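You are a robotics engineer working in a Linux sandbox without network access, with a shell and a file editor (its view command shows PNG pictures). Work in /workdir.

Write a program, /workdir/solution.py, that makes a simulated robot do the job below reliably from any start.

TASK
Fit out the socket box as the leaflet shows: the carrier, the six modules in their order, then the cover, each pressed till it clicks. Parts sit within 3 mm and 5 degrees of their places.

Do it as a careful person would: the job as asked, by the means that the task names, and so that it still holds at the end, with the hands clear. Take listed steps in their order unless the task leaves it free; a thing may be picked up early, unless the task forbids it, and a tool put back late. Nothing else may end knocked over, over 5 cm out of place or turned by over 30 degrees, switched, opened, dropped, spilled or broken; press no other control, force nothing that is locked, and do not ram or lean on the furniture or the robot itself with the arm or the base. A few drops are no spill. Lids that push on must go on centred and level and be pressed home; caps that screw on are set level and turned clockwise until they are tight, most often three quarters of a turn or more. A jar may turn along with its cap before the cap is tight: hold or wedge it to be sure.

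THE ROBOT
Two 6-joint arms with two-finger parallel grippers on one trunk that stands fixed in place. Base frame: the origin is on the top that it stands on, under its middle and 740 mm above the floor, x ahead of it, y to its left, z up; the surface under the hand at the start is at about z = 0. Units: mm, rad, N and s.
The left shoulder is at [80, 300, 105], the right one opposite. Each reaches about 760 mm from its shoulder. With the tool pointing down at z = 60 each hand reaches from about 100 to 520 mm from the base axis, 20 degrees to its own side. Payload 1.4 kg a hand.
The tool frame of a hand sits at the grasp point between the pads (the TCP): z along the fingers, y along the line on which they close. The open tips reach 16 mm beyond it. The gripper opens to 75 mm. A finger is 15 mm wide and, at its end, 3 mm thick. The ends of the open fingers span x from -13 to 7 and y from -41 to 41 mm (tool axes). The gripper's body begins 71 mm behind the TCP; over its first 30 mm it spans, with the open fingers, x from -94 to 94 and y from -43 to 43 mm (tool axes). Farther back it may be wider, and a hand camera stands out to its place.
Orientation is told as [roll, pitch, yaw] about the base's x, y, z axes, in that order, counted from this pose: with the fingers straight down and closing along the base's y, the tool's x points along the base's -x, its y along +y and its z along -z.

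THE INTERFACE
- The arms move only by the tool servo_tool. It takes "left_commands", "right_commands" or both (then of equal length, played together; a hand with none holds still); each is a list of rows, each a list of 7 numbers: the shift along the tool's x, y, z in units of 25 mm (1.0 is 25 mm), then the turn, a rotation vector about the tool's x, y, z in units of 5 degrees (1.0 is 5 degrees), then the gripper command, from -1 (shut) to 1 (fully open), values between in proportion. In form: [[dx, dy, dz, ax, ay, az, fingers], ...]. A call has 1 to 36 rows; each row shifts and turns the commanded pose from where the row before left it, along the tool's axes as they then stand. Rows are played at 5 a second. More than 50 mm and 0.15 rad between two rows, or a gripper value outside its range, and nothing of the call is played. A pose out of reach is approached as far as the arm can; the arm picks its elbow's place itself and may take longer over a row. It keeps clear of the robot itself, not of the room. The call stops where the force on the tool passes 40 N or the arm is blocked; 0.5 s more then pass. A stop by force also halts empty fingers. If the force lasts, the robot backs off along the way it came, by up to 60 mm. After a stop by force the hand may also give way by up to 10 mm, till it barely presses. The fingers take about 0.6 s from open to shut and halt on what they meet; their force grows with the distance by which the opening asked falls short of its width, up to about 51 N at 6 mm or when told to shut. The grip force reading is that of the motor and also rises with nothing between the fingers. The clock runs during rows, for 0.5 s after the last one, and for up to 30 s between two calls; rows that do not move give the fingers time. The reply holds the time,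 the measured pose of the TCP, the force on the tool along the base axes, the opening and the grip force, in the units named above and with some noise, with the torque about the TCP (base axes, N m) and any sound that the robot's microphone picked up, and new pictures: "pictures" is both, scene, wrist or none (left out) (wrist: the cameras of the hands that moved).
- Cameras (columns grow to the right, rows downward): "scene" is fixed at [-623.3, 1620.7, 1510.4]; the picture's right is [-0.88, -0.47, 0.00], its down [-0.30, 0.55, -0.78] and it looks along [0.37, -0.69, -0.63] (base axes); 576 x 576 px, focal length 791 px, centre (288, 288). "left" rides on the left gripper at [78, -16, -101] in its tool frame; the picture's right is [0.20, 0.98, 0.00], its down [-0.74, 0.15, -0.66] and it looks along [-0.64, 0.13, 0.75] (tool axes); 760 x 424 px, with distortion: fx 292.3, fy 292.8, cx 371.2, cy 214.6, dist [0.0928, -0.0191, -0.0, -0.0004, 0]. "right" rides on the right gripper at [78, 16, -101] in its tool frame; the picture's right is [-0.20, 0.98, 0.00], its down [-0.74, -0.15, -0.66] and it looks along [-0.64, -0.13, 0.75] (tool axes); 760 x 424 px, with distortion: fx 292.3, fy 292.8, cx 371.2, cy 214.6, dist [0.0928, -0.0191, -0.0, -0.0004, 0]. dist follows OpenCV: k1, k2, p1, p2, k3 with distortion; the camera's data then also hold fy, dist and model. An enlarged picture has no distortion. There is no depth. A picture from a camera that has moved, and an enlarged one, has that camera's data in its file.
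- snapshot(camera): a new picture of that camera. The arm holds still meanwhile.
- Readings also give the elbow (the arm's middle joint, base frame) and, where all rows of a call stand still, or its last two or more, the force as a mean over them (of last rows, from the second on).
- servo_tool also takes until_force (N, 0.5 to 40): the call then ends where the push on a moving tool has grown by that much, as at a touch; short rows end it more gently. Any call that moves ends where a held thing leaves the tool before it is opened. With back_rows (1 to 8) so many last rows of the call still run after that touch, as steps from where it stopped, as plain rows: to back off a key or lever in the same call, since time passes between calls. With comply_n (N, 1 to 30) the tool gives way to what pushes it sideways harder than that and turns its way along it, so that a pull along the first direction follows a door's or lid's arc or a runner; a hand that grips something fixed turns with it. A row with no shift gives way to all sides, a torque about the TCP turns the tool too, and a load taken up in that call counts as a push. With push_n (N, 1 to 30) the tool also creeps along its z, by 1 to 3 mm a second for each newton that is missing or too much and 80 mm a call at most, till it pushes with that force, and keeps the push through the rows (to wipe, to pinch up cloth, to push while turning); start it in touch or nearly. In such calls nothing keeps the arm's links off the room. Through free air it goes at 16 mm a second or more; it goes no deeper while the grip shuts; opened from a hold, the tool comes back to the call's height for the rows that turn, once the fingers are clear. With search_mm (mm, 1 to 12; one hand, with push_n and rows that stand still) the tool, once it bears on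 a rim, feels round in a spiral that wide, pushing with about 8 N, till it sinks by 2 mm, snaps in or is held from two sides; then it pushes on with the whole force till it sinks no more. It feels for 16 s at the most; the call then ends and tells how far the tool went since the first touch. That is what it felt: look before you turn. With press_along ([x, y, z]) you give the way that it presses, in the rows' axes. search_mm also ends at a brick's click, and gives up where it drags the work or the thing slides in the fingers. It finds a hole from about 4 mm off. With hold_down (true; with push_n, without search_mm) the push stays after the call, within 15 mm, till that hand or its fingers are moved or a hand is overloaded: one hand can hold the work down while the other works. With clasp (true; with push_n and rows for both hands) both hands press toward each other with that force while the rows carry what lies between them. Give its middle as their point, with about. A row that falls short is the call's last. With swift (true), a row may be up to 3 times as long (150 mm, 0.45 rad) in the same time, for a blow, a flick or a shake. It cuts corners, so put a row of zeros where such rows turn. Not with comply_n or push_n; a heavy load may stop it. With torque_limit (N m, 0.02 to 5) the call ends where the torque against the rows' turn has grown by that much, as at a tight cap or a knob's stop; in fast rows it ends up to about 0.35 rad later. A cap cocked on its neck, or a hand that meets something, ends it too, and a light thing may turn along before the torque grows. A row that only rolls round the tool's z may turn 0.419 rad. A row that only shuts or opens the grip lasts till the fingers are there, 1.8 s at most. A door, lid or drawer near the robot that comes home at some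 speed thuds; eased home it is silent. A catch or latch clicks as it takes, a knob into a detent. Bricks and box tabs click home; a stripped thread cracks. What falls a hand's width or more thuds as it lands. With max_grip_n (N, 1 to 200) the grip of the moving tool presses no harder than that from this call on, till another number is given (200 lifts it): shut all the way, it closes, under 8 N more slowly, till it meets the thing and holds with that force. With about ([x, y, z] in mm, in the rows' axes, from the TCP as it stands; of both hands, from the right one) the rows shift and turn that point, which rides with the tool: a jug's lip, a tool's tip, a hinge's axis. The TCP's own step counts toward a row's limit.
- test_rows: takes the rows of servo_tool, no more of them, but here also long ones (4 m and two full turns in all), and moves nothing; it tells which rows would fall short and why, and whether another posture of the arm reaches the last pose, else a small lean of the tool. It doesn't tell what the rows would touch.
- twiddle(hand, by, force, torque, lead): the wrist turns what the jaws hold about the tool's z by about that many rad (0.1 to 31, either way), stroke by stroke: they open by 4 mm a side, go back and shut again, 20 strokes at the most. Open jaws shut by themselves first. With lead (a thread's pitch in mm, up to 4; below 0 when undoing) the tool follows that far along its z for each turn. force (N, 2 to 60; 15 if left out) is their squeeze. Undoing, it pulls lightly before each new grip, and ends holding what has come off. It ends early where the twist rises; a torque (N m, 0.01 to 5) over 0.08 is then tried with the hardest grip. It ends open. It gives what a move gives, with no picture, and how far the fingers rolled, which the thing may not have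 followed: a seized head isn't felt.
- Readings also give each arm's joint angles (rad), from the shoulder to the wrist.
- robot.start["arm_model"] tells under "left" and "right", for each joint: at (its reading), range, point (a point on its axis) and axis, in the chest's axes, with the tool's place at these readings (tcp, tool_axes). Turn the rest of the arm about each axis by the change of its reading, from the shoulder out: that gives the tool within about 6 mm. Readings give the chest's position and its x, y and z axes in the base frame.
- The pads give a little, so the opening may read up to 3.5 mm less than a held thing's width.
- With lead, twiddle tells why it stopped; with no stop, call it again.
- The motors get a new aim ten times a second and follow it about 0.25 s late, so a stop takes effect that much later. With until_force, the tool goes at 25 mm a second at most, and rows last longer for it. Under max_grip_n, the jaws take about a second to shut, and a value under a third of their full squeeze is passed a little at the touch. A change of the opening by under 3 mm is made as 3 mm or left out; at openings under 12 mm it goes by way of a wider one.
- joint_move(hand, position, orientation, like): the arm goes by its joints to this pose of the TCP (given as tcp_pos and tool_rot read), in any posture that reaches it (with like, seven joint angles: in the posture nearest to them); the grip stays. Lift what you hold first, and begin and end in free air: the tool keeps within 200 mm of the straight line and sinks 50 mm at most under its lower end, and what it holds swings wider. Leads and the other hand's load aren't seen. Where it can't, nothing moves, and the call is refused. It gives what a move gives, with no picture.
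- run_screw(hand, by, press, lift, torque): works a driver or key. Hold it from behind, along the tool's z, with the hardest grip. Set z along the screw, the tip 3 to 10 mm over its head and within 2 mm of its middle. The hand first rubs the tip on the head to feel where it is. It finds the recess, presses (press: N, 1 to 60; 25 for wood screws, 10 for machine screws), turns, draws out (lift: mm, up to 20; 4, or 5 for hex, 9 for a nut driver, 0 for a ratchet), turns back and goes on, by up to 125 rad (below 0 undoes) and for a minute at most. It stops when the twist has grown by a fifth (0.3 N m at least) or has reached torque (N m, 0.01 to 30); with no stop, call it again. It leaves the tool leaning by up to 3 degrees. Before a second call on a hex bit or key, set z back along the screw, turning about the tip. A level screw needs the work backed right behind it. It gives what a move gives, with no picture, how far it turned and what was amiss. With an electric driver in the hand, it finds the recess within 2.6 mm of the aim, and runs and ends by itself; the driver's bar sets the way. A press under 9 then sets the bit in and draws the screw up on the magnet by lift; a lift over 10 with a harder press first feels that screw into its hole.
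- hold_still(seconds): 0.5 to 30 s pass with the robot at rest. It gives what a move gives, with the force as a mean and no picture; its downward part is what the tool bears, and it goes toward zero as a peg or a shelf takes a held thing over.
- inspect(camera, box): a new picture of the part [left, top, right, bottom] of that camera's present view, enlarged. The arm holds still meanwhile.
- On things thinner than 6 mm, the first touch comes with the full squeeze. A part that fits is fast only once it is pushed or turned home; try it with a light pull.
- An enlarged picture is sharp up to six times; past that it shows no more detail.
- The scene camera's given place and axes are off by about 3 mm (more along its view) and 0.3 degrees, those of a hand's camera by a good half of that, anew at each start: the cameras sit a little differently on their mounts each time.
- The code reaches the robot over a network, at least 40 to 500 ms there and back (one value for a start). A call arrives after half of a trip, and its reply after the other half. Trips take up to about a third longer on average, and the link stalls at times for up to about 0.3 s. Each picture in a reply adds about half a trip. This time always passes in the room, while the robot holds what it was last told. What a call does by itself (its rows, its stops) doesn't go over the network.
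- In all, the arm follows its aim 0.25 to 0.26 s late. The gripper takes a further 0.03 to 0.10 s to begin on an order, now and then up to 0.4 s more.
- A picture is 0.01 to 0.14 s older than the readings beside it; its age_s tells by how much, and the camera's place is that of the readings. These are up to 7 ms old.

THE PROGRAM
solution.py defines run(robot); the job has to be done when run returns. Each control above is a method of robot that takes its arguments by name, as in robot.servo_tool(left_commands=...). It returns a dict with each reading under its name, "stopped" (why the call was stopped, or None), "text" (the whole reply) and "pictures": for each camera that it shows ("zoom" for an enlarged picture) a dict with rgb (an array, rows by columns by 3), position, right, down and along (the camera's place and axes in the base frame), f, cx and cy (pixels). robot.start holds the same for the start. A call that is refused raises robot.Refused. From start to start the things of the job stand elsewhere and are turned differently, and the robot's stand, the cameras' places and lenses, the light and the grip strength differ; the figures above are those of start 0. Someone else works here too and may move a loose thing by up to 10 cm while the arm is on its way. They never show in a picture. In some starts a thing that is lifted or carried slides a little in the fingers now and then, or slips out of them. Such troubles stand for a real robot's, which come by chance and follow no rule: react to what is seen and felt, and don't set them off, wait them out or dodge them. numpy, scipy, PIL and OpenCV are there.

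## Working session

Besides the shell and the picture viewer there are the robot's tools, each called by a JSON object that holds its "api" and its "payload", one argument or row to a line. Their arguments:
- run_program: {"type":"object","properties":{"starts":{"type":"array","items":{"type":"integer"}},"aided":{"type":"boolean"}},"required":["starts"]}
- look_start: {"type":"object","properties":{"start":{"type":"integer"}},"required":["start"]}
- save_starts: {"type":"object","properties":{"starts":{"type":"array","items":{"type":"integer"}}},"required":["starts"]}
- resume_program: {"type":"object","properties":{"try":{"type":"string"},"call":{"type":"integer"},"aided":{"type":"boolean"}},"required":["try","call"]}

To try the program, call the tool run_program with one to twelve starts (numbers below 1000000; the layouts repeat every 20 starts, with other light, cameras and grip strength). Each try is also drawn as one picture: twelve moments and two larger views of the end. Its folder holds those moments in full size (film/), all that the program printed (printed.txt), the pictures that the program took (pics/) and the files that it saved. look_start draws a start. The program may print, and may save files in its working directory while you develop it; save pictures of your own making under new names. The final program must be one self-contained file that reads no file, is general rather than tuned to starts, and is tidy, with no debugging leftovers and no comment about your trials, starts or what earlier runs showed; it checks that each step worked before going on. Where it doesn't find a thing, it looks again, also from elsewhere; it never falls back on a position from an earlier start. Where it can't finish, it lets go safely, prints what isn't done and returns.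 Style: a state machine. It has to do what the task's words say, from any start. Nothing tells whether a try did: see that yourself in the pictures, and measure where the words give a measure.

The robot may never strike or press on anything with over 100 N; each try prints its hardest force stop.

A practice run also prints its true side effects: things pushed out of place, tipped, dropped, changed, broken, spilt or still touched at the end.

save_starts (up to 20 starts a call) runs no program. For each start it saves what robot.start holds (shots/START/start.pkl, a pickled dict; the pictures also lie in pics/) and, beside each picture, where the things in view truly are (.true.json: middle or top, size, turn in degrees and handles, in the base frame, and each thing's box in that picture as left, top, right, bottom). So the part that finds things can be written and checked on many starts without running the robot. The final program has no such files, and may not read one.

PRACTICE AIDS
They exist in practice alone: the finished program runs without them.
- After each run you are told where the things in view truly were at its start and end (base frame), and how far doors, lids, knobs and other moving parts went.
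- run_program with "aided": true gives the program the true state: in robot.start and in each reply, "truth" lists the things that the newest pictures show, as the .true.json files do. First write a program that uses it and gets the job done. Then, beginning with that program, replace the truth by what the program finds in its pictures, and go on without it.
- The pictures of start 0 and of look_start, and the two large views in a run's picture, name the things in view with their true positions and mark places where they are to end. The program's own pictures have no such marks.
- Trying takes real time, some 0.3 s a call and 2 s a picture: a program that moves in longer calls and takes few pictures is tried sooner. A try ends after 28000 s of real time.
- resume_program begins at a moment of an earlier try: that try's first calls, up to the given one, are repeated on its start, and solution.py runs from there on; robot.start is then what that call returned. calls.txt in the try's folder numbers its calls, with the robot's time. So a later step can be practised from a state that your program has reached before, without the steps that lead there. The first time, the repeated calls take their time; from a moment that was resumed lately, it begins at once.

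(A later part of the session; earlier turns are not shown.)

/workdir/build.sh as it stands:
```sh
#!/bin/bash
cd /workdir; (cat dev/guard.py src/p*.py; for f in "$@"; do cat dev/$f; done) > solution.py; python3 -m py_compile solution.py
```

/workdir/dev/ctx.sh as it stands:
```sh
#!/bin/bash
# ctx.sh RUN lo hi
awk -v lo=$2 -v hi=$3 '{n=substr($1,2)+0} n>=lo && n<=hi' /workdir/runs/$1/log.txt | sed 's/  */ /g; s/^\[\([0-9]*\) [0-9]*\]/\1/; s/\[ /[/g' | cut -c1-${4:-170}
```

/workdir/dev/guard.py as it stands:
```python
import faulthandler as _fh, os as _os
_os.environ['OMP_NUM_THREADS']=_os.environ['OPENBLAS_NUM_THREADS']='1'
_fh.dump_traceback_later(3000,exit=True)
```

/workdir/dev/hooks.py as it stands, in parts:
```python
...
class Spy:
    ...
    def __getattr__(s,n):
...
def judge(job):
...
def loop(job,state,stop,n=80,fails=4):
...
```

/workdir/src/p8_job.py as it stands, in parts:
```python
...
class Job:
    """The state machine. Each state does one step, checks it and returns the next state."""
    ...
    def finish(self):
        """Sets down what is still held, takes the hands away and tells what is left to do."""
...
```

{"api": "run_program", "payload": {
  "starts": [69,77,79,80,82,83,84,85,86,87,88,89],
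  "aided": true
}}

```text
start 69: the program ran to its end; ended at 1141 s after 620 calls; force stops 0; side effects: none; picture: runs/034_start69/film.png
truly, at the start (base frame, mm): socket box middle [293.0, 83.0, 29.0], turned -93.0 degrees; carrier frame middle [161.0, 301.0, 13.0], turned -91.0 degrees; white power socket middle [365.0, -318.0, 28.0], turned 166.0 degrees; black rocker module middle [271.0, -116.0, 20.0], turned 102.0 degrees; yellow charger module middle [380.0, -192.0, 20.0], turned 37.0 degrees; green pilot light middle [269.0, -213.0, 20.0], turned 85.0 degrees; blue dimmer module middle [180.0, -108.0, 17.0], turned 177.0 degrees; red power socket middle [190.0, -186.0, 28.0], turned 178.0 degrees; cover frame middle [394.0, 423.0, 18.0], turned -23.0 degrees; socket module board middle [286.0, -212.0, 5.0], turned -93.0 degrees; socket cover board middle [275.0, 377.0, 5.0], turned -92.0 degrees; socket strip leaflet middle [525.0, 77.0, 133.0], turned -92.0 degrees
truly, at the end (base frame, mm): socket box middle [347.0, 64.0, 29.0], turned -97.0 degrees; carrier frame middle [347.0, 64.0, 59.0], turned -97.0 degrees; white power socket middle [356.0, 133.0, 61.0], turned -98.0 degrees; black rocker module middle [351.0, 99.0, 62.0], turned -98.0 degrees; yellow charger module middle [349.0, 75.0, 61.0], turned -97.0 degrees; green pilot light middle [346.0, 52.0, 62.0], turned -97.0 degrees; blue dimmer module middle [343.0, 29.0, 64.0], turned -97.0 degrees; red power socket middle [338.0, -6.0, 61.0], turned -97.0 degrees; cover frame middle [347.0, 64.0, 68.0], turned -97.0 degrees; socket cover board middle [275.0, 377.0, 5.0], turned -92.0 degrees; socket module board middle [286.0, -212.0, 5.0], turned -93.0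 degrees
142 approach the box is not where it was
204 lower the carrier did not go in
All parts are fitted.
JUDGE ok 11111111 states {'survey': 1, 'pick': 12, 'approach': 10, 'search': 1, 'tap': 1, 'set_down': 4}

start 77: the program ran to its end; ended at 1055 s after 603 calls; force stops 0; side effects: none; picture: runs/034_start77/film.png
truly, at the start (base frame, mm): socket box middle [262.0, -22.0, 29.0], turned -95.0 degrees; carrier frame middle [326.0, 217.0, 16.0], turned 169.0 degrees; white power socket middle [400.0, -391.0, 28.0], turned -139.0 degrees; black rocker module middle [226.0, -246.0, 19.0], turned -169.0 degrees; yellow charger module middle [311.0, -394.0, 20.0], turned -111.0 degrees; green pilot light middle [353.0, -218.0, 20.0], turned 9.0 degrees; blue dimmer module middle [425.0, -255.0, 20.0], turned 97.0 degrees; red power socket middle [212.0, -314.0, 24.0], turned 172.0 degrees; cover frame middle [423.0, 299.0, 19.0], turned 178.0 degrees; socket cover board middle [327.0, 309.0, 5.0], turned -95.0 degrees; socket module board middle [330.0, -320.0, 5.0], turned -90.0 degrees; socket strip leaflet middle [570.0, -47.0, 133.0], turned -90.0 degrees
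truly, at the end (base frame, mm): socket box middle [262.0, -22.0, 29.0], turned -95.0 degrees; carrier frame middle [262.0, -22.0, 59.0], turned 85.0 degrees; white power socket middle [268.0, 48.0, 61.0], turned -95.0 degrees; black rocker module middle [265.0, 13.0, 62.0], turned -95.0 degrees; yellow charger module middle [263.0, -10.0, 61.0], turned -95.0 degrees; green pilot light middle [261.0, -34.0, 62.0], turned -95.0 degrees; blue dimmer module middle [259.0, -57.0, 64.0], turned -95.0 degrees; red power socket middle [256.0, -92.0, 61.0], turned 85.0 degrees; cover frame middle [262.0, -22.0, 68.0], turned 85.0 degrees; socket module board middle [330.0, -320.0, 5.0], turned -90.0 degrees; socket cover board middle [327.0, 309.0, 5.0], turned -95.0 degrees
159 lower the carrier did not go in
All parts are fitted.
JUDGE ok 11111111 states {'survey': 1, 'pick': 16, 'approach': 9, 'set_down': 6}

start 79: the program ran to its end; ended at 1091 s after 645 calls; force stops 0; side effects: none; picture: runs/034_start79/film.png
truly, at the start (base frame, mm): socket box middle [289.0, 26.0, 29.0], turned 152.0 degrees; carrier frame middle [221.0, 397.0, 15.0], turned -83.0 degrees; white power socket middle [433.0, -320.0, 28.0], turned 109.0 degrees; black rocker module middle [228.0, -335.0, 17.0], turned -159.0 degrees; yellow charger module middle [298.0, -327.0, 20.0], turned -4.0 degrees; blue dimmer module middle [207.0, -183.0, 16.0], turned -174.0 degrees; red power socket middle [363.0, -215.0, 28.0], turned -47.0 degrees; cover frame middle [438.0, 384.0, 19.0], turned -165.0 degrees; socket cover board middle [329.0, 322.0, 5.0], turned -92.0 degrees; socket module board middle [331.0, -266.0, 5.0], turned -84.0 degrees; socket strip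 leaflet middle [577.0, 86.0, 133.0], turned -93.0 degrees
truly, at the end (base frame, mm): socket box middle [289.0, 26.0, 29.0], turned 152.0 degrees; carrier frame middle [289.0, 26.0, 59.0], turned 152.0 degrees; white power socket middle [350.0, -7.0, 61.0], turned 152.0 degrees; black rocker module middle [320.0, 9.0, 63.0], turned 152.0 degrees; yellow charger module middle [299.0, 21.0, 61.0], turned 152.0 degrees; green pilot light middle [278.0, 32.0, 62.0], turned 152.0 degrees; blue dimmer module middle [257.0, 43.0, 64.0], turned -28.0 degrees; red power socket middle [227.0, 60.0, 61.0], turned -28.0 degrees; cover frame middle [289.0, 26.0, 68.0], turned 152.0 degrees; socket cover board middle [329.0, 322.0, 5.0], turned -92.0 degrees; socket module board middle [331.0, -266.0, 5.0], turned -84.0 degrees
434 pick the blue dimmer is not as it was
All parts are fitted.
JUDGE ok 11111111 states {'survey': 1, 'pick': 15, 'approach': 8, 'set_down': 6, 'search': 1}

start 80: the program ran to its end; ended at 1004 s after 589 calls; force stops 0; side effects: none; picture: runs/034_start80/film.png
truly, at the start (base frame, mm): socket box middle [244.0, 71.0, 29.0], turned -44.0 degrees; carrier frame middle [175.0, 425.0, 16.0], turned -20.0 degrees; white power socket middle [302.0, -226.0, 28.0], turned 18.0 degrees; black rocker module middle [367.0, -287.0, 20.0], turned -16.0 degrees; yellow charger module middle [267.0, -337.0, 20.0], turned -159.0 degrees; green pilot light middle [383.0, -189.0, 20.0], turned 91.0 degrees; blue dimmer module middle [173.0, -153.0, 17.0], turned -180.0 degrees; red power socket middle [173.0, -259.0, 25.0], turned -178.0 degrees; cover frame middle [324.0, 377.0, 19.0], turned -94.0 degrees; socket module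 board middle [286.0, -246.0, 5.0], turned -90.0 degrees; socket cover board middle [272.0, 381.0, 5.0], turned -94.0 degrees; socket strip leaflet middle [518.0, 85.0, 133.0], turned -91.0 degrees
truly, at the end (base frame, mm): socket box middle [244.0, 71.0, 29.0], turned -44.0 degrees; carrier frame middle [244.0, 71.0, 59.0], turned -44.0 degrees; white power socket middle [193.0, 120.0, 61.0], turned -44.0 degrees; black rocker module middle [218.0, 96.0, 62.0], turned -44.0 degrees; yellow charger module middle [235.0, 79.0, 61.0], turned -44.0 degrees; green pilot light middle [252.0, 63.0, 62.0], turned -44.0 degrees; blue dimmer module middle [269.0, 47.0, 64.0], turned 137.0 degrees; red power socket middle [295.0, 23.0, 61.0], turned -44.0 degrees; cover frame middle [244.0, 71.0, 68.0], turned 136.0 degrees; socket cover board middle [272.0, 381.0, 5.0], turned -94.0 degrees; socket module board middle [286.0, -246.0, 5.0], turned -90.0 degrees
All parts are fitted.
JUDGE ok 11111111 states {'survey': 1, 'pick': 13, 'approach': 8, 'set_down': 5}

start 82: the program ran to its end; ended at 998 s after 602 calls; force stops 0; side effects: none; picture: runs/034_start82/film.png
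truly, at the start (base frame, mm): socket box middle [279.0, 11.0, 29.0], turned 176.0 degrees; carrier frame middle [225.0, 257.0, 16.0], turned 7.0 degrees; white power socket middle [387.0, -310.0, 28.0], turned 7.0 degrees; yellow charger module middle [243.0, -358.0, 20.0], turned 164.0 degrees; green pilot light middle [316.0, -182.0, 20.0], turned -116.0 degrees; blue dimmer module middle [442.0, -196.0, 17.0], turned 0.0 degrees; red power socket middle [259.0, -279.0, 28.0], turned 61.0 degrees; cover frame middle [406.0, 422.0, 19.0], turned 54.0 degrees; socket module board middle [330.0, -270.0, 5.0], turned -90.0 degrees; socket cover board middle [325.0, 340.0, 5.0], turned -89.0 degrees; socket strip leaflet middle [570.0, 20.0, 133.0], turned -90.0 degrees; grille filter board middle [300.0, 200.0, -310.0], turned -90.0 degrees
truly, at the end (base frame, mm): socket box middle [279.0, 11.0, 29.0], turned 176.0 degrees; carrier frame middle [279.0, 11.0, 59.0], turned -4.0 degrees; white power socket middle [349.0, 7.0, 61.0], turned -4.0 degrees; black rocker module middle [314.0, 9.0, 62.0], turned 177.0 degrees; yellow charger module middle [291.0, 10.0, 61.0], turned -4.0 degrees; green pilot light middle [267.0, 12.0, 62.0], turned 177.0 degrees; blue dimmer module middle [244.0, 13.0, 64.0], turned -4.0 degrees; red power socket middle [209.0, 16.0, 61.0], turned 176.0 degrees; cover frame middle [279.0, 11.0, 68.0], turned -3.0 degrees; socket cover board middle [325.0, 340.0, 5.0], turned -89.0 degrees; socket module board middle [330.0, -270.0, 5.0], turned -90.0 degrees
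184 pick the white socket is not as it was
All parts are fitted.
JUDGE ok 11111111 states {'survey': 1, 'pick': 14, 'approach': 8, 'search': 1, 'set_down': 5}

start 83: the program ran to its end; ended at 1106 s after 606 calls; force stops 0; side effects: none; picture: runs/034_start83/film.png
truly, at the start (base frame, mm): socket box middle [278.0, -32.0, 29.0], turned 2.0 degrees; carrier frame middle [267.0, 339.0, 16.0], turned 109.0 degrees; white power socket middle [383.0, -428.0, 26.0], turned 147.0 degrees; black rocker module middle [381.0, -213.0, 20.0], turned 38.0 degrees; yellow charger module middle [293.0, -399.0, 20.0], turned -20.0 degrees; green pilot light middle [431.0, -276.0, 17.0], turned 2.0 degrees; blue dimmer module middle [432.0, -343.0, 17.0], turned 2.0 degrees; red power socket middle [332.0, -317.0, 28.0], turned 106.0 degrees; cover frame middle [437.0, 319.0, 19.0], turned -140.0 degrees; socket cover board middle [341.0, 296.0, 5.0], turned -90.0 degrees; socket module board middle [320.0, -309.0, 5.0], turned -88.0 degrees; socket strip leaflet middle [570.0, -30.0, 133.0], turned -90.0 degrees
truly, at the end (base frame, mm): socket box middle [278.0, -32.0, 29.0], turned 2.0 degrees; carrier frame middle [278.0, -32.0, 59.0], turned -178.0 degrees; white power socket middle [208.0, -34.0, 61.0], turned -178.0 degrees; black rocker module middle [243.0, -33.0, 62.0], turned -178.0 degrees; yellow charger module middle [267.0, -32.0, 61.0], turned -178.0 degrees; green pilot light middle [290.0, -31.0, 62.0], turned -178.0 degrees; blue dimmer module middle [314.0, -31.0, 64.0], turned -178.0 degrees; red power socket middle [348.0, -29.0, 61.0], turned -178.0 degrees; cover frame middle [278.0, -32.0, 68.0], turned -178.0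 degrees; socket module board middle [320.0, -309.0, 5.0], turned -88.0 degrees; socket cover board middle [341.0, 296.0, 5.0], turned -90.0 degrees
All parts are fitted.
JUDGE ok 11111111 states {'survey': 1, 'search': 1, 'pick': 12, 'approach': 8, 'set_down': 4}

start 84: the program ran to its end; ended at 952 s after 521 calls; force stops 0; side effects: none; picture: runs/034_start84/film.png
truly, at the start (base frame, mm): socket box middle [315.0, 17.0, 29.0], turned 60.0 degrees; carrier frame middle [248.0, 306.0, 16.0], turned -112.0 degrees; white power socket middle [390.0, -208.0, 28.0], turned -18.0 degrees; black rocker module middle [219.0, -382.0, 16.0], turned -180.0 degrees; yellow charger module middle [280.0, -340.0, 28.0], turned -90.0 degrees; green pilot light middle [347.0, -289.0, 20.0], turned -87.0 degrees; blue dimmer module middle [245.0, -191.0, 20.0], turned -125.0 degrees; red power socket middle [254.0, -286.0, 28.0], turned -18.0 degrees; cover frame middle [424.0, 391.0, 19.0], turned 75.0 degrees; socket cover board middle [332.0, 327.0, 5.0], turned -95.0 degrees; socket module board middle [330.0, -270.0, 5.0], turned -90.0 degrees; socket strip leaflet middle [576.0, 11.0, 133.0], turned -90.0 degrees
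truly, at the end (base frame, mm): socket box middle [315.0, 17.0, 29.0], turned 60.0 degrees; carrier frame middle [315.0, 17.0, 59.0], turned -120.0 degrees; white power socket middle [280.0, -44.0, 61.0], turned 60.0 degrees; black rocker module middle [297.0, -14.0, 62.0], turned -120.0 degrees; yellow charger module middle [309.0, 7.0, 61.0], turned 60.0 degrees; green pilot light middle [321.0, 27.0, 62.0], turned -120.0 degrees; blue dimmer module middle [333.0, 47.0, 64.0], turned -120.0 degrees; red power socket middle [350.0, 77.0, 61.0], turned 60.0 degrees; cover frame middle [315.0, 17.0, 68.0], turned 60.0 degrees; socket cover board middle [332.0, 327.0, 5.0], turned -95.0 degrees; socket module board middle [330.0, -270.0, 5.0], turned -90.0 degrees
All parts are fitted.
JUDGE ok 11111111 states {'survey': 1, 'pick': 12, 'approach': 8, 'set_down': 4}

start 85: the program ran to its end; ended at 1708 s after 815 calls; force stops 0; side effects: none; picture: runs/034_start85/film.png
truly, at the start (base frame, mm): socket box middle [267.0, 134.0, 29.0], turned -176.0 degrees; carrier frame middle [253.0, 432.0, 16.0], turned 52.0 degrees; white power socket middle [343.0, -325.0, 28.0], turned 104.0 degrees; black rocker module middle [284.0, -147.0, 20.0], turned -129.0 degrees; yellow charger module middle [428.0, -279.0, 16.0], turned 16.0 degrees; green pilot light middle [228.0, -116.0, 20.0], turned 164.0 degrees; blue dimmer module middle [351.0, -99.0, 17.0], turned 92.0 degrees; red power socket middle [262.0, -289.0, 28.0], turned 146.0 degrees; cover frame middle [438.0, 412.0, 19.0], turned -53.0 degrees; socket cover board middle [329.0, 386.0, 5.0], turned -92.0 degrees; socket module board middle [314.0, -221.0, 5.0], turned -88.0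 degrees; socket strip leaflet middle [564.0, -20.0, 133.0], turned -90.0 degrees
truly, at the end (base frame, mm): socket box middle [267.0, 134.0, 29.0], turned -176.0 degrees; carrier frame middle [267.0, 134.0, 59.0], turned 4.0 degrees; white power socket middle [337.0, 139.0, 61.0], turned 3.0 degrees; black rocker module middle [302.0, 136.0, 62.0], turned -176.0 degrees; yellow charger module middle [279.0, 134.0, 61.0], turned -176.0 degrees; green pilot light middle [256.0, 133.0, 62.0], turned 4.0 degrees; blue dimmer module middle [232.0, 131.0, 65.0], turned 4.0 degrees; red power socket middle [198.0, 128.0, 61.0], turned -176.0 degrees; cover frame middle [267.0, 134.0, 68.0], turned -176.0 degrees; socket cover board middle [329.0, 386.0, 5.0], turned -92.0 degrees; socket module board middle [314.0, -221.0, 5.0], turned -88.0 degrees
150 lower the carrier did not go in
268 approach stopped in row 5 (left hand): the held thing left the tool; the commanded pose is now the 
666 pick stopped in row 6 (right hand): the held thing left the tool; the commanded pose is now the
All parts are fitted.
JUDGE ok 11111111 states {'survey': 1, 'pick': 19, 'approach': 11, 'set_down': 8, 'search': 2}

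start 86: the program ran to its end; ended at 1036 s after 581 calls; force stops 0; side effects: none; picture: runs/034_start86/film.png
truly, at the start (base frame, mm): socket box middle [286.0, 192.0, 29.0], turned -10.0 degrees; carrier frame middle [239.0, 449.0, 16.0], turned 3.0 degrees; white power socket middle [380.0, -140.0, 28.0], turned -90.0 degrees; black rocker module middle [423.0, -66.0, 20.0], turned 99.0 degrees; yellow charger module middle [294.0, -187.0, 18.0], turned -105.0 degrees; green pilot light middle [359.0, -11.0, 20.0], turned -70.0 degrees; blue dimmer module middle [368.0, 51.0, 15.0], turned 90.0 degrees; red power socket middle [311.0, -75.0, 28.0], turned -69.0 degrees; cover frame middle [250.0, 609.0, 19.0], turned 112.0 degrees; socket strip leaflet middle [574.0, 159.0, 133.0], turned -87.0 degrees; socket module board middle [330.0, -70.0, 5.0], turned -90.0 degrees; socket cover board middle [325.0, 543.0, 5.0], turned -85.0 degrees
truly, at the end (base frame, mm): socket box middle [286.0, 192.0, 29.0], turned -10.0 degrees; carrier frame middle [286.0, 192.0, 59.0], turned -10.0 degrees; white power socket middle [217.0, 204.0, 61.0], turned -10.0 degrees; black rocker module middle [251.0, 199.0, 62.0], turned -10.0 degrees; yellow charger module middle [275.0, 194.0, 61.0], turned 170.0 degrees; green pilot light middle [298.0, 190.0, 62.0], turned 170.0 degrees; blue dimmer module middle [321.0, 186.0, 64.0], turned 170.0 degrees; red power socket middle [355.0, 180.0, 61.0], turned -10.0 degrees; cover frame middle [286.0, 192.0, 68.0], turned -10.0 degrees; socket cover board middle [325.0, 543.0, 5.0], turned -85.0 degrees
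All parts are fitted.
JUDGE ok 11111111 states {'survey': 1, 'pick': 13, 'approach': 8, 'set_down': 5}

start 87: the program ran to its end; ended at 1004 s after 573 calls; force stops 0; side effects: none; picture: runs/034_start87/film.png
truly, at the start (base frame, mm): socket box middle [297.0, -65.0, 29.0], turned -16.0 degrees; carrier frame middle [267.0, 238.0, 16.0], turned -88.0 degrees; white power socket middle [435.0, -401.0, 25.0], turned 10.0 degrees; black rocker module middle [261.0, -260.0, 19.0], turned 76.0 degrees; yellow charger module middle [229.0, -453.0, 20.0], turned -58.0 degrees; green pilot light middle [396.0, -481.0, 20.0], turned -67.0 degrees; blue dimmer module middle [304.0, -472.0, 20.0], turned -88.0 degrees; red power socket middle [353.0, -381.0, 28.0], turned 119.0 degrees; cover frame middle [436.0, 257.0, 18.0], turned 148.0 degrees; socket cover board middle [319.0, 240.0, 5.0], turned -88.0 degrees; socket module board middle [322.0, -378.0, 5.0], turned -94.0 degrees; socket strip leaflet middle [569.0, -76.0, 133.0], turned -92.0 degrees
truly, at the end (base frame, mm): socket box middle [297.0, -65.0, 29.0], turned -16.0 degrees; carrier frame middle [297.0, -65.0, 59.0], turned -16.0 degrees; white power socket middle [230.0, -45.0, 61.0], turned -16.0 degrees; black rocker module middle [263.0, -55.0, 62.0], turned 164.0 degrees; yellow charger module middle [286.0, -62.0, 61.0], turned 164.0 degrees; green pilot light middle [308.0, -68.0, 62.0], turned 164.0 degrees; blue dimmer module middle [331.0, -75.0, 64.0], turned 164.0 degrees; red power socket middle [364.0, -85.0, 61.0], turned 164.0 degrees; cover frame middle [297.0, -65.0, 68.0], turned 164.0 degrees; socket module board middle [322.0, -378.0, 5.0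], turned -94.0 degrees; socket cover board middle [319.0, 240.0, 5.0], turned -88.0 degrees
All parts are fitted.
JUDGE ok 11111111 states {'survey': 1, 'pick': 12, 'approach': 8, 'set_down': 4}

start 88: the program ran to its end; ended at 1367 s after 670 calls; force stops 0; side effects: none; picture: runs/034_start88/film.png
truly, at the start (base frame, mm): socket box middle [296.0, -37.0, 29.0], turned -132.0 degrees; carrier frame middle [246.0, 291.0, 16.0], turned 75.0 degrees; white power socket middle [201.0, -428.0, 24.0], turned 175.0 degrees; black rocker module middle [327.0, -380.0, 20.0], turned 11.0 degrees; yellow charger module middle [395.0, -267.0, 20.0], turned -125.0 degrees; green pilot light middle [258.0, -255.0, 20.0], turned -50.0 degrees; blue dimmer module middle [404.0, -375.0, 20.0], turned 88.0 degrees; red power socket middle [264.0, -353.0, 28.0], turned -167.0 degrees; cover frame middle [381.0, 298.0, 19.0], turned -92.0 degrees; socket cover board middle [329.0, 300.0, 5.0], turned -92.0 degrees; socket module board middle [322.0, -323.0, 5.0], turned -91.0 degrees; socket strip leaflet middle [574.0, -99.0, 133.0], turned -85.0 degrees
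truly, at the end (base frame, mm): socket box middle [296.0, -37.0, 29.0], turned -132.0 degrees; carrier frame middle [296.0, -37.0, 59.0], turned 48.0 degrees; white power socket middle [342.0, 15.0, 61.0], turned -132.0 degrees; black rocker module middle [319.0, -11.0, 62.0], turned -132.0 degrees; yellow charger module middle [303.0, -28.0, 61.0], turned -132.0 degrees; green pilot light middle [288.0, -46.0, 62.0], turned -131.0 degrees; blue dimmer module middle [272.0, -63.0, 64.0], turned -132.0 degrees; red power socket middle [249.0, -89.0, 61.0], turned -131.0 degrees; cover frame middle [296.0, -37.0, 68.0], turned -132.0 degrees; socket module board middle [322.0, -323.0, 5.0], turned -91.0 degrees; socket cover board middle [329.0, 300.0, 5.0], turned -92.0 degrees
190 pick stopped in row 9 (right hand): the held thing left the tool; the commanded pose is now the
All parts are fitted.
JUDGE ok 11111111 states {'survey': 1, 'pick': 16, 'approach': 8, 'search': 1, 'set_down': 7}

start 89: the program ran to its end; ended at 981 s after 561 calls; force stops 0; side effects: none; picture: runs/034_start89/film.png
truly, at the start (base frame, mm): socket box middle [293.0, 83.0, 29.0], turned -93.0 degrees; carrier frame middle [161.0, 301.0, 13.0], turned -91.0 degrees; white power socket middle [365.0, -318.0, 28.0], turned 166.0 degrees; black rocker module middle [271.0, -116.0, 20.0], turned 102.0 degrees; yellow charger module middle [380.0, -192.0, 20.0], turned 37.0 degrees; green pilot light middle [269.0, -213.0, 20.0], turned 85.0 degrees; blue dimmer module middle [180.0, -108.0, 17.0], turned 177.0 degrees; red power socket middle [190.0, -186.0, 28.0], turned 178.0 degrees; cover frame middle [394.0, 423.0, 18.0], turned -23.0 degrees;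 socket module board middle [286.0, -212.0, 5.0], turned -93.0 degrees; socket cover board middle [275.0, 377.0, 5.0], turned -92.0 degrees; socket strip leaflet middle [525.0, 77.0, 133.0], turned -92.0 degrees
truly, at the end (base frame, mm): socket box middle [293.0, 83.0, 29.0], turned -93.0 degrees; carrier frame middle [293.0, 83.0, 59.0], turned -93.0 degrees; white power socket middle [297.0, 153.0, 61.0], turned -93.0 degrees; black rocker module middle [295.0, 118.0, 62.0], turned -93.0 degrees; yellow charger module middle [294.0, 94.0, 61.0], turned -93.0 degrees; green pilot light middle [293.0, 71.0, 62.0], turned -93.0 degrees; blue dimmer module middle [292.0, 47.0, 65.0], turned -93.0 degrees; red power socket middle [290.0, 13.0, 61.0], turned -93.0 degrees; cover frame middle [293.0, 83.0, 68.0], turned -93.0 degrees; socket cover board middle [275.0, 377.0, 5.0], turned -92.0 degrees; socket module board middle [286.0, -212.0, 5.0], turned -93.0 degrees
All parts are fitted.
JUDGE ok 11111111 states {'survey': 1, 'pick': 13, 'approach': 8, 'set_down': 4}
```

```bash
cd /workdir; dev/ctx.sh 034_start77 125 180 170; echo; dev/ctx.sh 034_start85 115 170 170
```

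```text
129 watch carrier 0.72 [0.7 0.7 1.4 -0.9 -0.5 0.4] [-1.1 0.2 1.6] tilt 1/0 yaw -0
132 watch carrier 0.71 [-0.2 0.1 -0.6 0.2 0.3 -0.1] [-0.9 0. 1. ] tilt 1/0 yaw -1
136 down [0.2 -0.3 1.3]
137 grip 51.0 51.8
139 hold carrier 0.70 0.59 [-0.9 0.5 -0.6 0.7 0.6 0.1] inhand [1.1 -0.5 17.9] [-0.2 -57.3 0.8]
139 == carry 
139 == approach 
142 box carrier 0.71 [1.8 -2.4 0.7 0.1 0. -0.3] 
144 box carrier 0.73 [-0.1 2. -0.3 -0.3 -0. 0.3] 
145 hold carrier 0.65 0.64 [-0.3 0.1 0.4 0.3 0.2 0.1] inhand [1.4 -0.4 17.4] [0.3 57.3 0.5]
145 == steer 
147 box carrier 0.71 [-0. -0.4 -0.4 0.2 0. 0.1] 
148 hold carrier 0.66 0.65 [0.2 -0.2 -0.2 -0.4 -0.1 -0. ] inhand [1.2 -0.6 17.6] [0.3 57.3 0.8]
148 over [0.7 1.4 3.4] [-0.6 -1.1 30.1 -0.4 0.1 -0.2] F [-5.7, 6.0, -3.7] w 51.0
150 box carrier 0.70 [-0.1 0.7 -0.5 -0. -0. -0. ] 
151 hold carrier 0.67 0.66 [0.2 -0.2 -0.2 -0.4 -0.1 -0.1] inhand [1.2 -0.6 17.6] [0.3 57.3 0.9]
151 over [0.4 1.4 18.8] [0.4 -1.2 27.2 -0.1 0. -0.1] F [2.1, -3.7, 2.6] w 51.0
156 box carrier 0.58 [-0. 0.3 0.7 0. 0. 0.1] 
157 hold carrier 0.65 0.64 [0.1 -0.1 -0. -0.2 -0. -0. ] inhand [1.3 -0.6 17.5] [0.3 57.3 0.7]
157 over [0.2 0.6 2. ] [-0.2 -0.4 6.7 -0.1 -0.1 -0.1] F [-4.8, 4.4, -3.6] w 51.0
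157 == lower 
158 lowered False [-0.9 -1.1 4. -0. 0.2 -0.2] F [1.2, -1.5, 4.8] w 51.0
159 INTERRUPTED the carrier did not go in
159 == recover 
160 == choose 
160 == carry 
160 == approach 
163 box carrier 0.72 [-0.8 -0.8 0.5 0.1 0. -0.2] 
165 box carrier 0.74 [0.5 -0.3 -0.1 -0.3 -0.1 0. ] 
166 hold carrier 0.65 0.64 [-0.2 0. 0.2 0. -0.2 -0. ] inhand [1.5 -0.4 17.2] [0.3 57.3 0.5]
166 == steer 
168 box carrier 0.73 [-0. 0.7 -0.6 0.2 0. 0.1] 
169 hold carrier 0.67 0.65 [0.4 -0.2 -0.5 -0.4 -0.2 -0.1] inhand [1.2 -0.6 17.7] [0.3 57.3 0.9]
169 over [1. 1.2 3.5] [-1. -1.2 30.3 -0.3 0. 0. ] F [-4.6, 6.9, -3.8] w 51.0
172 box carrier 0.71 [-0.1 0.5 -0.1 0. -0.1 0. ] 
173 hold carrier 0.66 0.64 [0.5 -0.1 -0.5 -0.6 -0.3 -0.1] inhand [1.1 -0.5 17.8] [0.2 57.3 1.1]
173 over [0.3 0.5 18.3] [0.3 -0.5 26.7 0. -0.1 0. ] F [-0.5, -1.6, 1.5] w 51.0
176 box carrier 0.61 [-0. -0.3 0.3 -0. 0. -0. ] 
177 hold carrier 0.64 0.64 [0.2 -0.1 -0.2 0. 0. 0.1] inhand [1.4 -0.5 17.4] [0.4 57.3 0.4]
177 over [0.2 0.2 1.1] [0.2 -0.2 7.8 0.1 -0.2 0. ] F [-0.9, -0.6, 2.2] w 51.0
177 == lower 
178 lowered False [-0.9 -0.3 2.2 0.2 0.2 0. ] F [0.8, -0.6, 3.3] w 51.0
178 == press carrier
179 pushed 8 False [-1.2 -1.1 1.2 -0. 0.3 -0. ] F [-0.4, 0.2, 10.0] w 51.0
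180 pushed 14 False [-1.6 -1.4 0.2 -0.3 0.3 -0.1] F [-0.1, 0.3, 17.2] w 51.0

115 study white 0.74 [3.6 -0.7 -0.9] tilt 1/0 yaw -0
119 study black 0.71 [2. 0.7 -1.2] tilt 85/85 yaw -1
119 box [1. 0.7 -0.7] yaw 0.7
119 leaflet [12.7 -7.2 0. ] yaw -0.7
119 coverboard [-1.6 2. -0.5] yaw -179.6
119 moduleboard [2.8 1.5 -0.5] yaw -179.0
119 missing []
119 left [0.2 -0.5 0.2 -2.1 0.2 -0.3] [1.1 -2.6 -0. -0.1 0.1 0. ] [-7.1 -0.2 -2.2 0.1 -0.2 0. ]
119 right [-0.7 -0.7 0.3 2.2 2.2 2.3] [2.8 2.1 -0.9 -0.2 0.1 -0. ] [11.7 -5.1 -3.8 0. -0.2 -0. ]
119 == choose 
119 CHOICE carrier left cost 0.6 lean 0 tool tilt 0 seat 0.34063233731332243
119 == pick 
124 watch carrier 0.75 [-0.6 -0.9 1.7 -0.4 0.9 -0. ] [0.5 0.3 1.7] tilt 1/0 yaw 0
127 watch carrier 0.73 [0. -0. 0.2 -0.3 0. 0.1] [0.5 0.4 1.9] tilt 1/0 yaw 1
130 down [-0.9 -0.2 1.2]
131 grip 50.9 51.8
133 hold carrier 0.69 0.58 [1.4 0.1 -2.3 0.2 -1.1 -0.3] inhand [0.4 0.3 18.5] [-0.2 57.3 -0.3]
133 == carry 
133 == approach 
136 box carrier 0.73 [0.7 -0.3 0.9 0.1 -0. -0. ] 
138 box carrier 0.77 [0. -0.4 -1.5 -0.2 0. 0.3] 
139 hold carrier 0.73 0.72 [-0.2 -0. 0. 0. -0. 0.1] inhand [0.3 0.3 18.5] [0. -57.3 -0.3]
139 == steer 
141 box carrier 0.82 [-0. 1.6 1.6 0. -0.1 -0.2] 
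142 hold carrier 0.71 0.71 [0.3 0.1 0.4 0.1 -0. -0.1] inhand [0.6 0.2 18.2] [0.1 -57.3 -0.2]
142 over [0.5 2.1 0.7] [-0.4 -1.8 27.4 0.2 0.1 0.1] F [-4.3, 3.4, -2.5] w 50.9
144 box carrier 0.79 [-0. 0. -0. 0. 0.1 -0. ] 
145 hold carrier 0.71 0.71 [0.2 0.1 0.3 0.1 -0. -0.1] inhand [0.5 0.2 18.2] [0.1 -57.3 -0.1]
145 over [0.6 0.7 18.5] [-0.5 -0.4 26.8 0.2 0. 0.2] F [-4.0, 4.2, -3.5] w 50.9
147 box carrier 0.74 [-0. -0.8 -1.6 0.1 0. -0.1] 
148 hold carrier 0.68 0.67 [0.5 0.1 0.8 -0.5 -0.2 -0.2] inhand [0.8 0.2 17.8] [0.2 -57.3 -0.8]
148 over [0.6 0.2 1.7] [0.6 0.1 10.1 -0.1 0. 0. ] F [0.8, 1.0, 1.5] w 50.9
148 == lower 
149 lowered False [-1.3 -0.1 4.1 0.2 0.4 0.3] F [1.4, 0.7, 6.3] w 50.9
150 INTERRUPTED the carrier did not go in
150 == recover 
151 == choose 
151 == carry 
151 == approach 
154 box carrier 0.76 [0.1 -0.1 1.7 0. -0.1 -0.1] 
156 box carrier 0.77 [0.1 -0.8 -1.6 -0.2 0. 0.4] 
157 hold carrier 0.73 0.70 [0. -0. 0. -0. -0.4 -0. ] inhand [0.3 0.3 18.5] [0.1 -57.3 -0.3]
157 == steer 
159 box carrier 0.82 [-0.1 1.5 1.7 -0. 0. -0.3] 
160 hold carrier 0.71 0.71 [0.3 0.1 0.3 -0. -0. -0.1] inhand [0.6 0.2 18.2] [0.1 -57.3 -0.3]
160 over [0.1 1.5 1.2] [-0.1 -1.4 27.8 0.1 -0.2 0.1] F [-2.5, 3.3, -3.5] w 50.9
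161 box carrier 0.82 [-0.1 -0. -0. 0. -0. 0. ] 
162 hold carrier 0.71 0.71 [0.3 0.1 0.4 0. -0. -0.1] inhand [0.6 0.2 18.1] [0.2 -57.3 -0.2]
162 over [0.1 1.3 19.8] [-0.1 -1.2 28. 0.1 -0.2 0. ] F [-2.5, 3.3, -3.5] w 50.9
167 box carrier 0.74 [0. -1.4 -1.5 0.2 0. 0.2] 
168 hold carrier 0.67 0.67 [0.5 0.1 0.7 -0.5 -0.2 -0.1] inhand [0.8 0.3 17.8] [0.2 -57.3 -0.8]
168 over [0.4 1.2 0.8] [0.3 0.9 8.9 -0.2 -0.2 -0.2] F [-1.9, 2.2, -3.3] w 50.9
```

```bash
cd /workdir; dev/ctx.sh 034_start69 120 245 170 | grep -v "==" | cut -c1-150
```

```text
125 watch carrier 0.68 [0.2 -0.7 -1.8 -0.7 0.1 0.1] [-0.1 1.6 -1. ] tilt 2/10 yaw 0
130 watch carrier 0.69 [0.4 -0.6 2.5 -6.7 1.1 0.4] [0.4 1.9 1.5] tilt 8/10 yaw 1
134 down [0.8 0.5 1.1]
135 grip 51.3 51.8
138 hold carrier 0.72 0.56 [-0. 0.3 0.6 -2.9 -0.2 0.6] inhand [45.2 -0.5 34.3] [0.7 57.2 3.1]
142 box carrier 0.19 [0.3 0. 0.2 0. 0. 0.3] 
142 INTERRUPTED the box is not where it was
180 box carrier 0.71 [1.9 -1.1 -0.2 -0.1 -0.1 0. ] 
184 box carrier 0.74 [-2.7 -0.8 0.4 0. 0.2 0.2] 
188 box carrier 0.82 [0.8 -0.4 -1.2 -0.1 -0. -0.1] 
189 hold carrier 0.72 0.64 [0.1 -0.7 -0.6 -0.2 0.9 -0.5] inhand [45.1 0.2 34.9] [-0.2 -57.2 2.9]
191 box carrier 0.77 [-0. 0.7 -0.4 0.3 0. 0.2] 
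192 hold carrier 0.73 0.73 [-0. 0.1 0.2 -0.7 -0.2 0.1] inhand [45.1 0. 34.7] [-0.3 -57.3 2.2]
192 over [1. 0.7 2.9] [-0.9 0.1 29.6 0. 0.2 -0.4] F [-7.1, -0.1, -2.5] w 51.0
194 box carrier 0.80 [-0.1 -0.7 -0.6 -0. -0. -0.1] 
195 hold carrier 0.71 0.72 [-0. 0.2 0. -0.8 -0.2 0.1] inhand [45.1 0. 34.9] [-0.3 -57.3 2.1]
195 over [0.1 0.7 17.6] [0. 0.4 25.6 -0.1 0.2 0.2] F [4.2, 0.1, 1.4] w 51.0
201 box carrier 0.70 [-0.1 0.4 1. -0.1 0.1 0.1] 
202 hold carrier 0.71 0.70 [-0. 0.3 0.2 -1.1 -0.3 0.1] inhand [45.1 -0.1 34.7] [-0.3 -57.3 1.9]
202 over [0.4 0.6 1.9] [0.3 -0.4 7. 0.1 -0.2 -0.1] F [-0.8, -0.1, -2.7] w 51.0
203 lowered False [1.1 -0.7 5.3 0.1 -0.4 -0.2] F [0.7, 2.0, 4.2] w 51.0
204 INTERRUPTED the carrier did not go in
208 box carrier 0.82 [-0.3 -0.5 0.1 -0.1 -0.1 -0.3] 
209 hold carrier 0.74 0.74 [-0. -0. -0.1 0.1 0. -0. ] inhand [45.1 0.2 35. ] [-0.2 -57.2 3. ]
211 box carrier 0.80 [-0.1 1. 0.1 0.1 0. 0.2] 
212 hold carrier 0.75 0.76 [-0. -0.1 -0.2 -0.1 0.2 -0.1] inhand [44.9 0.3 35.2] [-0.1 -57.2 2.9]
212 over [1.5 3.8 3.5] [-1.4 -3.3 29.3 -0.6 0.5 -0.3] F [-6.4, -0.1, -2.1] w 51.0
214 box carrier 0.80 [-0.1 -0.4 -1. 0.1 0. 0. ] 
215 hold carrier 0.72 0.73 [-0. 0.2 0. -0.9 -0.2 0.1] inhand [45.1 0. 34.9] [-0.3 -57.3 2.1]
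215 over [0.6 1.2 21.8] [-0.5 0.8 29.5 0.2 0.4 -0.3] F [0.6, -0.3, 2.2] w 51.0
229 box carrier 0.73 [0. -1.2 0.5 -0.1 -0. -0.2] 
230 hold carrier 0.70 0.70 [-0. 0.3 0.3 -1.1 -0.4 0.1] inhand [45.2 -0.1 34.7] [-0.3 -57.3 1.9]
230 over [0.6 0.4 1.1] [0.6 0.3 7.7 0. 0.2 -0. ] F [-5.7, 1.1, -2.7] w 51.0
231 lowered False [-0.7 1.6 4.5 0.2 -0.2 0.2] F [0.8, 0.7, 5.2] w 51.0
232 pushed 8 False [-1.8 1.3 2.5 0.4 0.4 -0.1] F [-1.4, 0.8, 11.2] w 51.0
233 pushed 14 False [-2.5 1.6 1.8 0.4 0.6 -0.1] F [-0.7, -0.2, 17.8] w 51.0
234 pushed 20 False [-2.5 -0.7 -1.3 0. 0.8 -0.1] F [-0.3, 1.0, 23.4] w 51.0
235 pushed 26 False [-3.5 -1.2 -4.5 -0.5 1. -0.1] F [-0.5, 0.5, 27.5] w 51.0
236 pushed 32 False [-4.4 -0.8 -5. -0.4 1.2 0. ] F [-0.5, 1.8, 34.1] w 51.0
237 lowered False [-0.8 1.1 3.8 0.6 -0.1 -0.2] F [-2.6, 1.6, 4.0] w 51.0
240 box carrier 0.70 [-0.5 0.9 0.4 -0. 0. 0.1] 
241 watch carrier 0.74 [-0.2 1.7 3.7 -0.1 -1.3 0.4] [0.9 -0.2 1.4] tilt 1/0 yaw 0
241 verify [0.5 0.8 3.4 -0. -1.3 0.2]
```

```bash
cd /workdir; for r in runs/027* runs/028* runs/033* runs/034*; do echo -n "${r#runs/} "; awk '/CHOICE carrier/{f=1} f&&/ over /{o=$0} f&&/lowered/{sub(/.*over \[[^]]*\]/,"",o);sub(/F.*/,"",o); l=$0; sub(/.*False/,"",l);sub(/F \[.*/,"",l);print o,l; exit}' $r/log.txt| tr -s ' '; done | grep -v '^$' | cut -c1-150;  dev/ctx.sh 034_start69 240 262 170
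```

```text
027_start38  [ 0.5 -0.2 8.9 0.1 0. -0.1] [-1.2 -0. 0.8 0.2 0.4 0.1] 
027_start42  [-0.1 0. 7.2 0.1 0.1 -0.3] [-0.3 -0.2 1.8 -0.1 0.1 -0. ] 
027_start47  [-0.2 0. 8.3 0.2 0.1 -0.1] [-0.1 -0.1 1.1 0.3 0. 0. ] 
027_start49  [-0.6 0.5 7.9 0. 0.2 -0. ] [ 1.2 -0.1 3.5 0.6 -0.4 -0.3] 
027_start51  [ 0. -0.2 8.5 0.1 -0.2 -0.1] [ 0.3 0.7 0.8 -0. 0.3 -0.1] 
027_start52  [-0.2 0.1 9.1 -0.2 -0.1 -0.2] [ 0.8 0.5 3.4 0. -0.2 -0.1] 
027_start53  [ 0.3 0.2 8.2 0.2 0. -0.1] [-0.6 0.6 0.8 0.3 0.3 0. ] 
027_start54  [-0.1 0.5 8.8 -0. 0.2 -0.1] [ 0.8 -0.5 0.9 -0.2 -0.4 -0.1] 
027_start55  [-0.4 -0.1 8.9 -0. -0.2 -0. ] [ 0.8 0.6 0.9 0.4 0.1 -0.1] 
027_start56  [ 0.6 -0.4 9.5 -0.1 0. -0.2] [ 0.1 -0.3 0.9 0. -0.1 -0.1] 
027_start57  [ 0.1 -0.3 8.7 -0.1 -0. 0.2] [-0.2 -0.9 3.2 -0. -0. -0.1] 
027_start59  [ 0.3 0. 7.4 -0. -0.1 0. ] [ 0. -0.7 1.7 -0. -0.1 0.3] 
028_start49  [-0.1 0.4 7. 0. 0.4 -0.1] [-0.1 0.3 3.1 0.2 0.2 -0.1] 
028_start57  [0.2 0. 7.1 0. 0.1 0.1] [-0.2 -0.2 1.4 0.2 0.1 0. ] 
028_start58  [ 0.6 -0.4 8.9 0. -0. 0. ] [ 0.1 -0.6 0.8 0. -0. 0.1] 
028_start60  [ 0.1 0.3 8.5 -0.1 -0. 0.1] [ 0. 0.4 1.1 0. -0.2 0. ] 
028_start61  [-0.1 -0.1 8.5 -0. -0. -0. ] [-0.5 0.5 0.3 0.1 0.1 -0.1] 
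028_start62  [-0.6 -0.3 9.2 0.2 0.1 -0. ] [ 0.8 0.9 0.8 0.1 0.2 -0.2] 
028_start63  [ 0.2 0.5 9.9 -0.2 -0.2 0. ] [-0.2 -0.2 1.4 -0. -0.1 -0. ] 
028_start64  [ 0.4 0. 9.6 -0.2 -0.1 0. ] [-0.1 0. 0.8 -0.2 -0. -0.1] 
028_start65  [ 0.1 0.5 7.4 -0. 0.2 -0. ] [-0.7 -1.2 1.6 0. 0.3 0.3] 
028_start66  [ 0.5 0.6 8.4 0.1 -0. 0. ] [ 0.3 -0.6 0.9 -0.1 -0.3 -0.2] 
028_start67  [ 0.2 -0.6 8.9 0. 0. -0.1] [ 0.6 -0.1 1.5 -0.1 -0.2 0. ] 
028_start68  [-0.1 0.2 9.4 0.4 -0.1 0. ] [-0.4 0.5 1.4 0.4 -0.1 -0.1] 
033_start57  [ 0.4 -0.3 6.6 0. 0. 0.1] [-1.6 0.8 1.2 0.1 0.2 0.2] 
033_start58  [-0.4 -0.1 8.6 -0. -0.1 -0.1] [-0.4 0.5 0.8 0.2 0.1 -0.1] 
033_start61  [-0. -0.2 6.1 0.3 -0. 0. ] [ 0.2 0.3 1.6 0.3 -0.3 0.2] 
033_start69 033_start70  [0.4 0.1 6.8 0.2 0.1 0.1] [-0.1 -1.4 0.3 0.1 -0.2 -0.1] 
033_start71  [ 0.1 0.1 8.6 -0.1 -0.2 -0.2] [-0.4 -0.2 0.9 0. 0. -0. ] 
033_start72  [-0.2 0.3 6.5 0.1 0.1 0.1] [ 1.9 -0. 1.6 0.1 -0.4 0.1] 
033_start73  [ 0.5 -0. 8.1 -0. 0.2 0.1] [-1.3 -0.1 0.3 0.1 0.2 0.1] 
033_start74  [-0.1 -0.5 8.2 0.1 -0.2 0. ] [-0.7 0.2 1.2 -0. -0.2 0.1] 
033_start75  [-0.6 0.1 8.2 -0.2 -0.1 0.1] [ 0.4 0.1 1. 0.1 -0.1 0. ] 
033_start76  [ 0.4 0.4 7.7 0.2 -0.1 0.2] [ 0.1 -0.7 0.5 0. -0. 0. ] 
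033_start78  [ 0.2 0.3 8.3 -0.1 0. -0.1] [-0.7 -0.7 0.7 0. 0. 0.1] 
034_start69  [ 0.3 -0.4 7. 0.1 -0.2 -0.1] [ 1.1 -0.7 5.3 0.1 -0.4 -0.2] 
034_start77  [-0.2 -0.4 6.7 -0.1 -0.1 -0.1] [-0.9 -1.1 4. -0. 0.2 -0.2] 
034_start79  [ 0.3 0.1 7.3 -0. -0.3 -0.2] [-0.5 -0.5 0.8 -0.1 0.1 0.1] 
034_start80  [-0. 0.4 8.9 -0. 0.1 -0.1] [ 0.8 0.2 0.9 -0. -0.4 -0.1] 
034_start82  [ 0.3 -0.2 9.9 -0.1 0.2 0.1] [-0.1 -0. 2.2 0.1 -0. 0.1] 
034_start83  [ 0.3 -0.2 8.5 0.1 0. 0.1] [-0.8 -0.4 0.5 0.1 0.1 0. ] 
034_start84  [ 0.2 -0.1 9.8 -0. -0.1 0.1] [-0.3 1.1 2.8 0. -0. -0.1] 
034_start85  [ 0.6 0.1 10.1 -0.1 0. 0. ] [-1.3 -0.1 4.1 0.2 0.4 0.3] 
034_start86  [ 0.3 0.1 8.4 -0.1 0. -0.1] [ 0.8 -1.4 0. -0.1 -0.3 -0.2] 
034_start87  [-0.5 -0.5 8.2 -0. 0.1 -0. ] [-0.5 0. 2.4 0. 0. 0. ] 
034_start88  [-0.2 0.2 6.9 0.2 -0. -0. ] [ 0.8 -0.4 1.9 0.1 0. -0.2] 
034_start89  [-0.4 0.1 7.5 0.1 0.3 -0. ] [-0.2 0.3 2.6 0.1 -0. -0.1] 
240 box carrier 0.70 [-0.5 0.9 0.4 -0. 0. 0.1] 
241 watch carrier 0.74 [-0.2 1.7 3.7 -0.1 -1.3 0.4] [0.9 -0.2 1.4] tilt 1/0 yaw 0
241 verify [0.5 0.8 3.4 -0. -1.3 0.2]
241 == tap 
247 pushed 8 False F [-0.7, -0.3, 10.6] w 20.1
248 pushed 14 False F [0.2, 2.0, 19.4] w 20.1
249 TEXT None heard: snap
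249 pushed 20 True F [-1.2, 2.2, 22.2] w 20.1
252 == verify carrier
253 == choose 
253 CHOICE white socket right cost 2.0 lean 30 tool tilt 30 seat 0.3396514714346901
253 == pick 
259 watch white 0.61 [0.7 -1.4 -0.4 0.8 0.9 -0.3] [-0.1 -1.4 0.1] tilt 1/0 yaw 0
262 watch white 0.55 [-0.1 1.2 -0. -0.3 -0.1 0.2] [-0.3 -2.6 0.1] tilt 1/0 yaw 1
```

```bash
cd /workdir; cat > dev/x4.py <<'E'
def run(robot):
    spy=Spy(robot);job=Job(spy);rng=np.random.default_rng(int(abs(robot.start['left_tcp_pos'][0])*1000+abs(robot.start['right_tcp_pos'][1])*7777));cur=['']
    todo={p.name:rng.choice(['pick','go','go','go','none','none','none','none']) for p in job.room.parts}
    skip={p.name:rng.choice([0,0,1]) for p in job.room.parts}
    base=spy.__getattr__('servo_tool')
    def servo_tool(**k):
        key=[x for x in k if x.endswith('_commands')][0];arm=job.arms[key[0]=='r'];rows=k[key]
        if arm.held and len(rows)>6 and todo[arm.held.name]=={'approach':'go','set_down':'go'}.get(cur[0],cur[0]):
            name=arm.held.name
            if skip[name] and cur[0]=='set_down':return base(**k)
            todo[name]='none';n=rng.integers(3,min(len(rows),20)+1)
            o=base(**{key:rows[:n]+[[0]*6+[min(1,2*(arm.width+12)/75-1)]]*3+[[0]*6+[-1]]*4});o['stopped']='DEV DROP '+name+f" from {np.round(o[arm.side+'_tcp_pos'])}"
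            robot.snapshot(camera='scene');NC[0]+=1
            return o
        return base(**k)
    spy.servo_tool=servo_tool
    def stop(job,state):cur[0]=state.__name__
    loop(job,job.survey,stop,300,22);job.finish();judge(job)
E
./build.sh hooks.py x4.py
```

```text
(no output)
```

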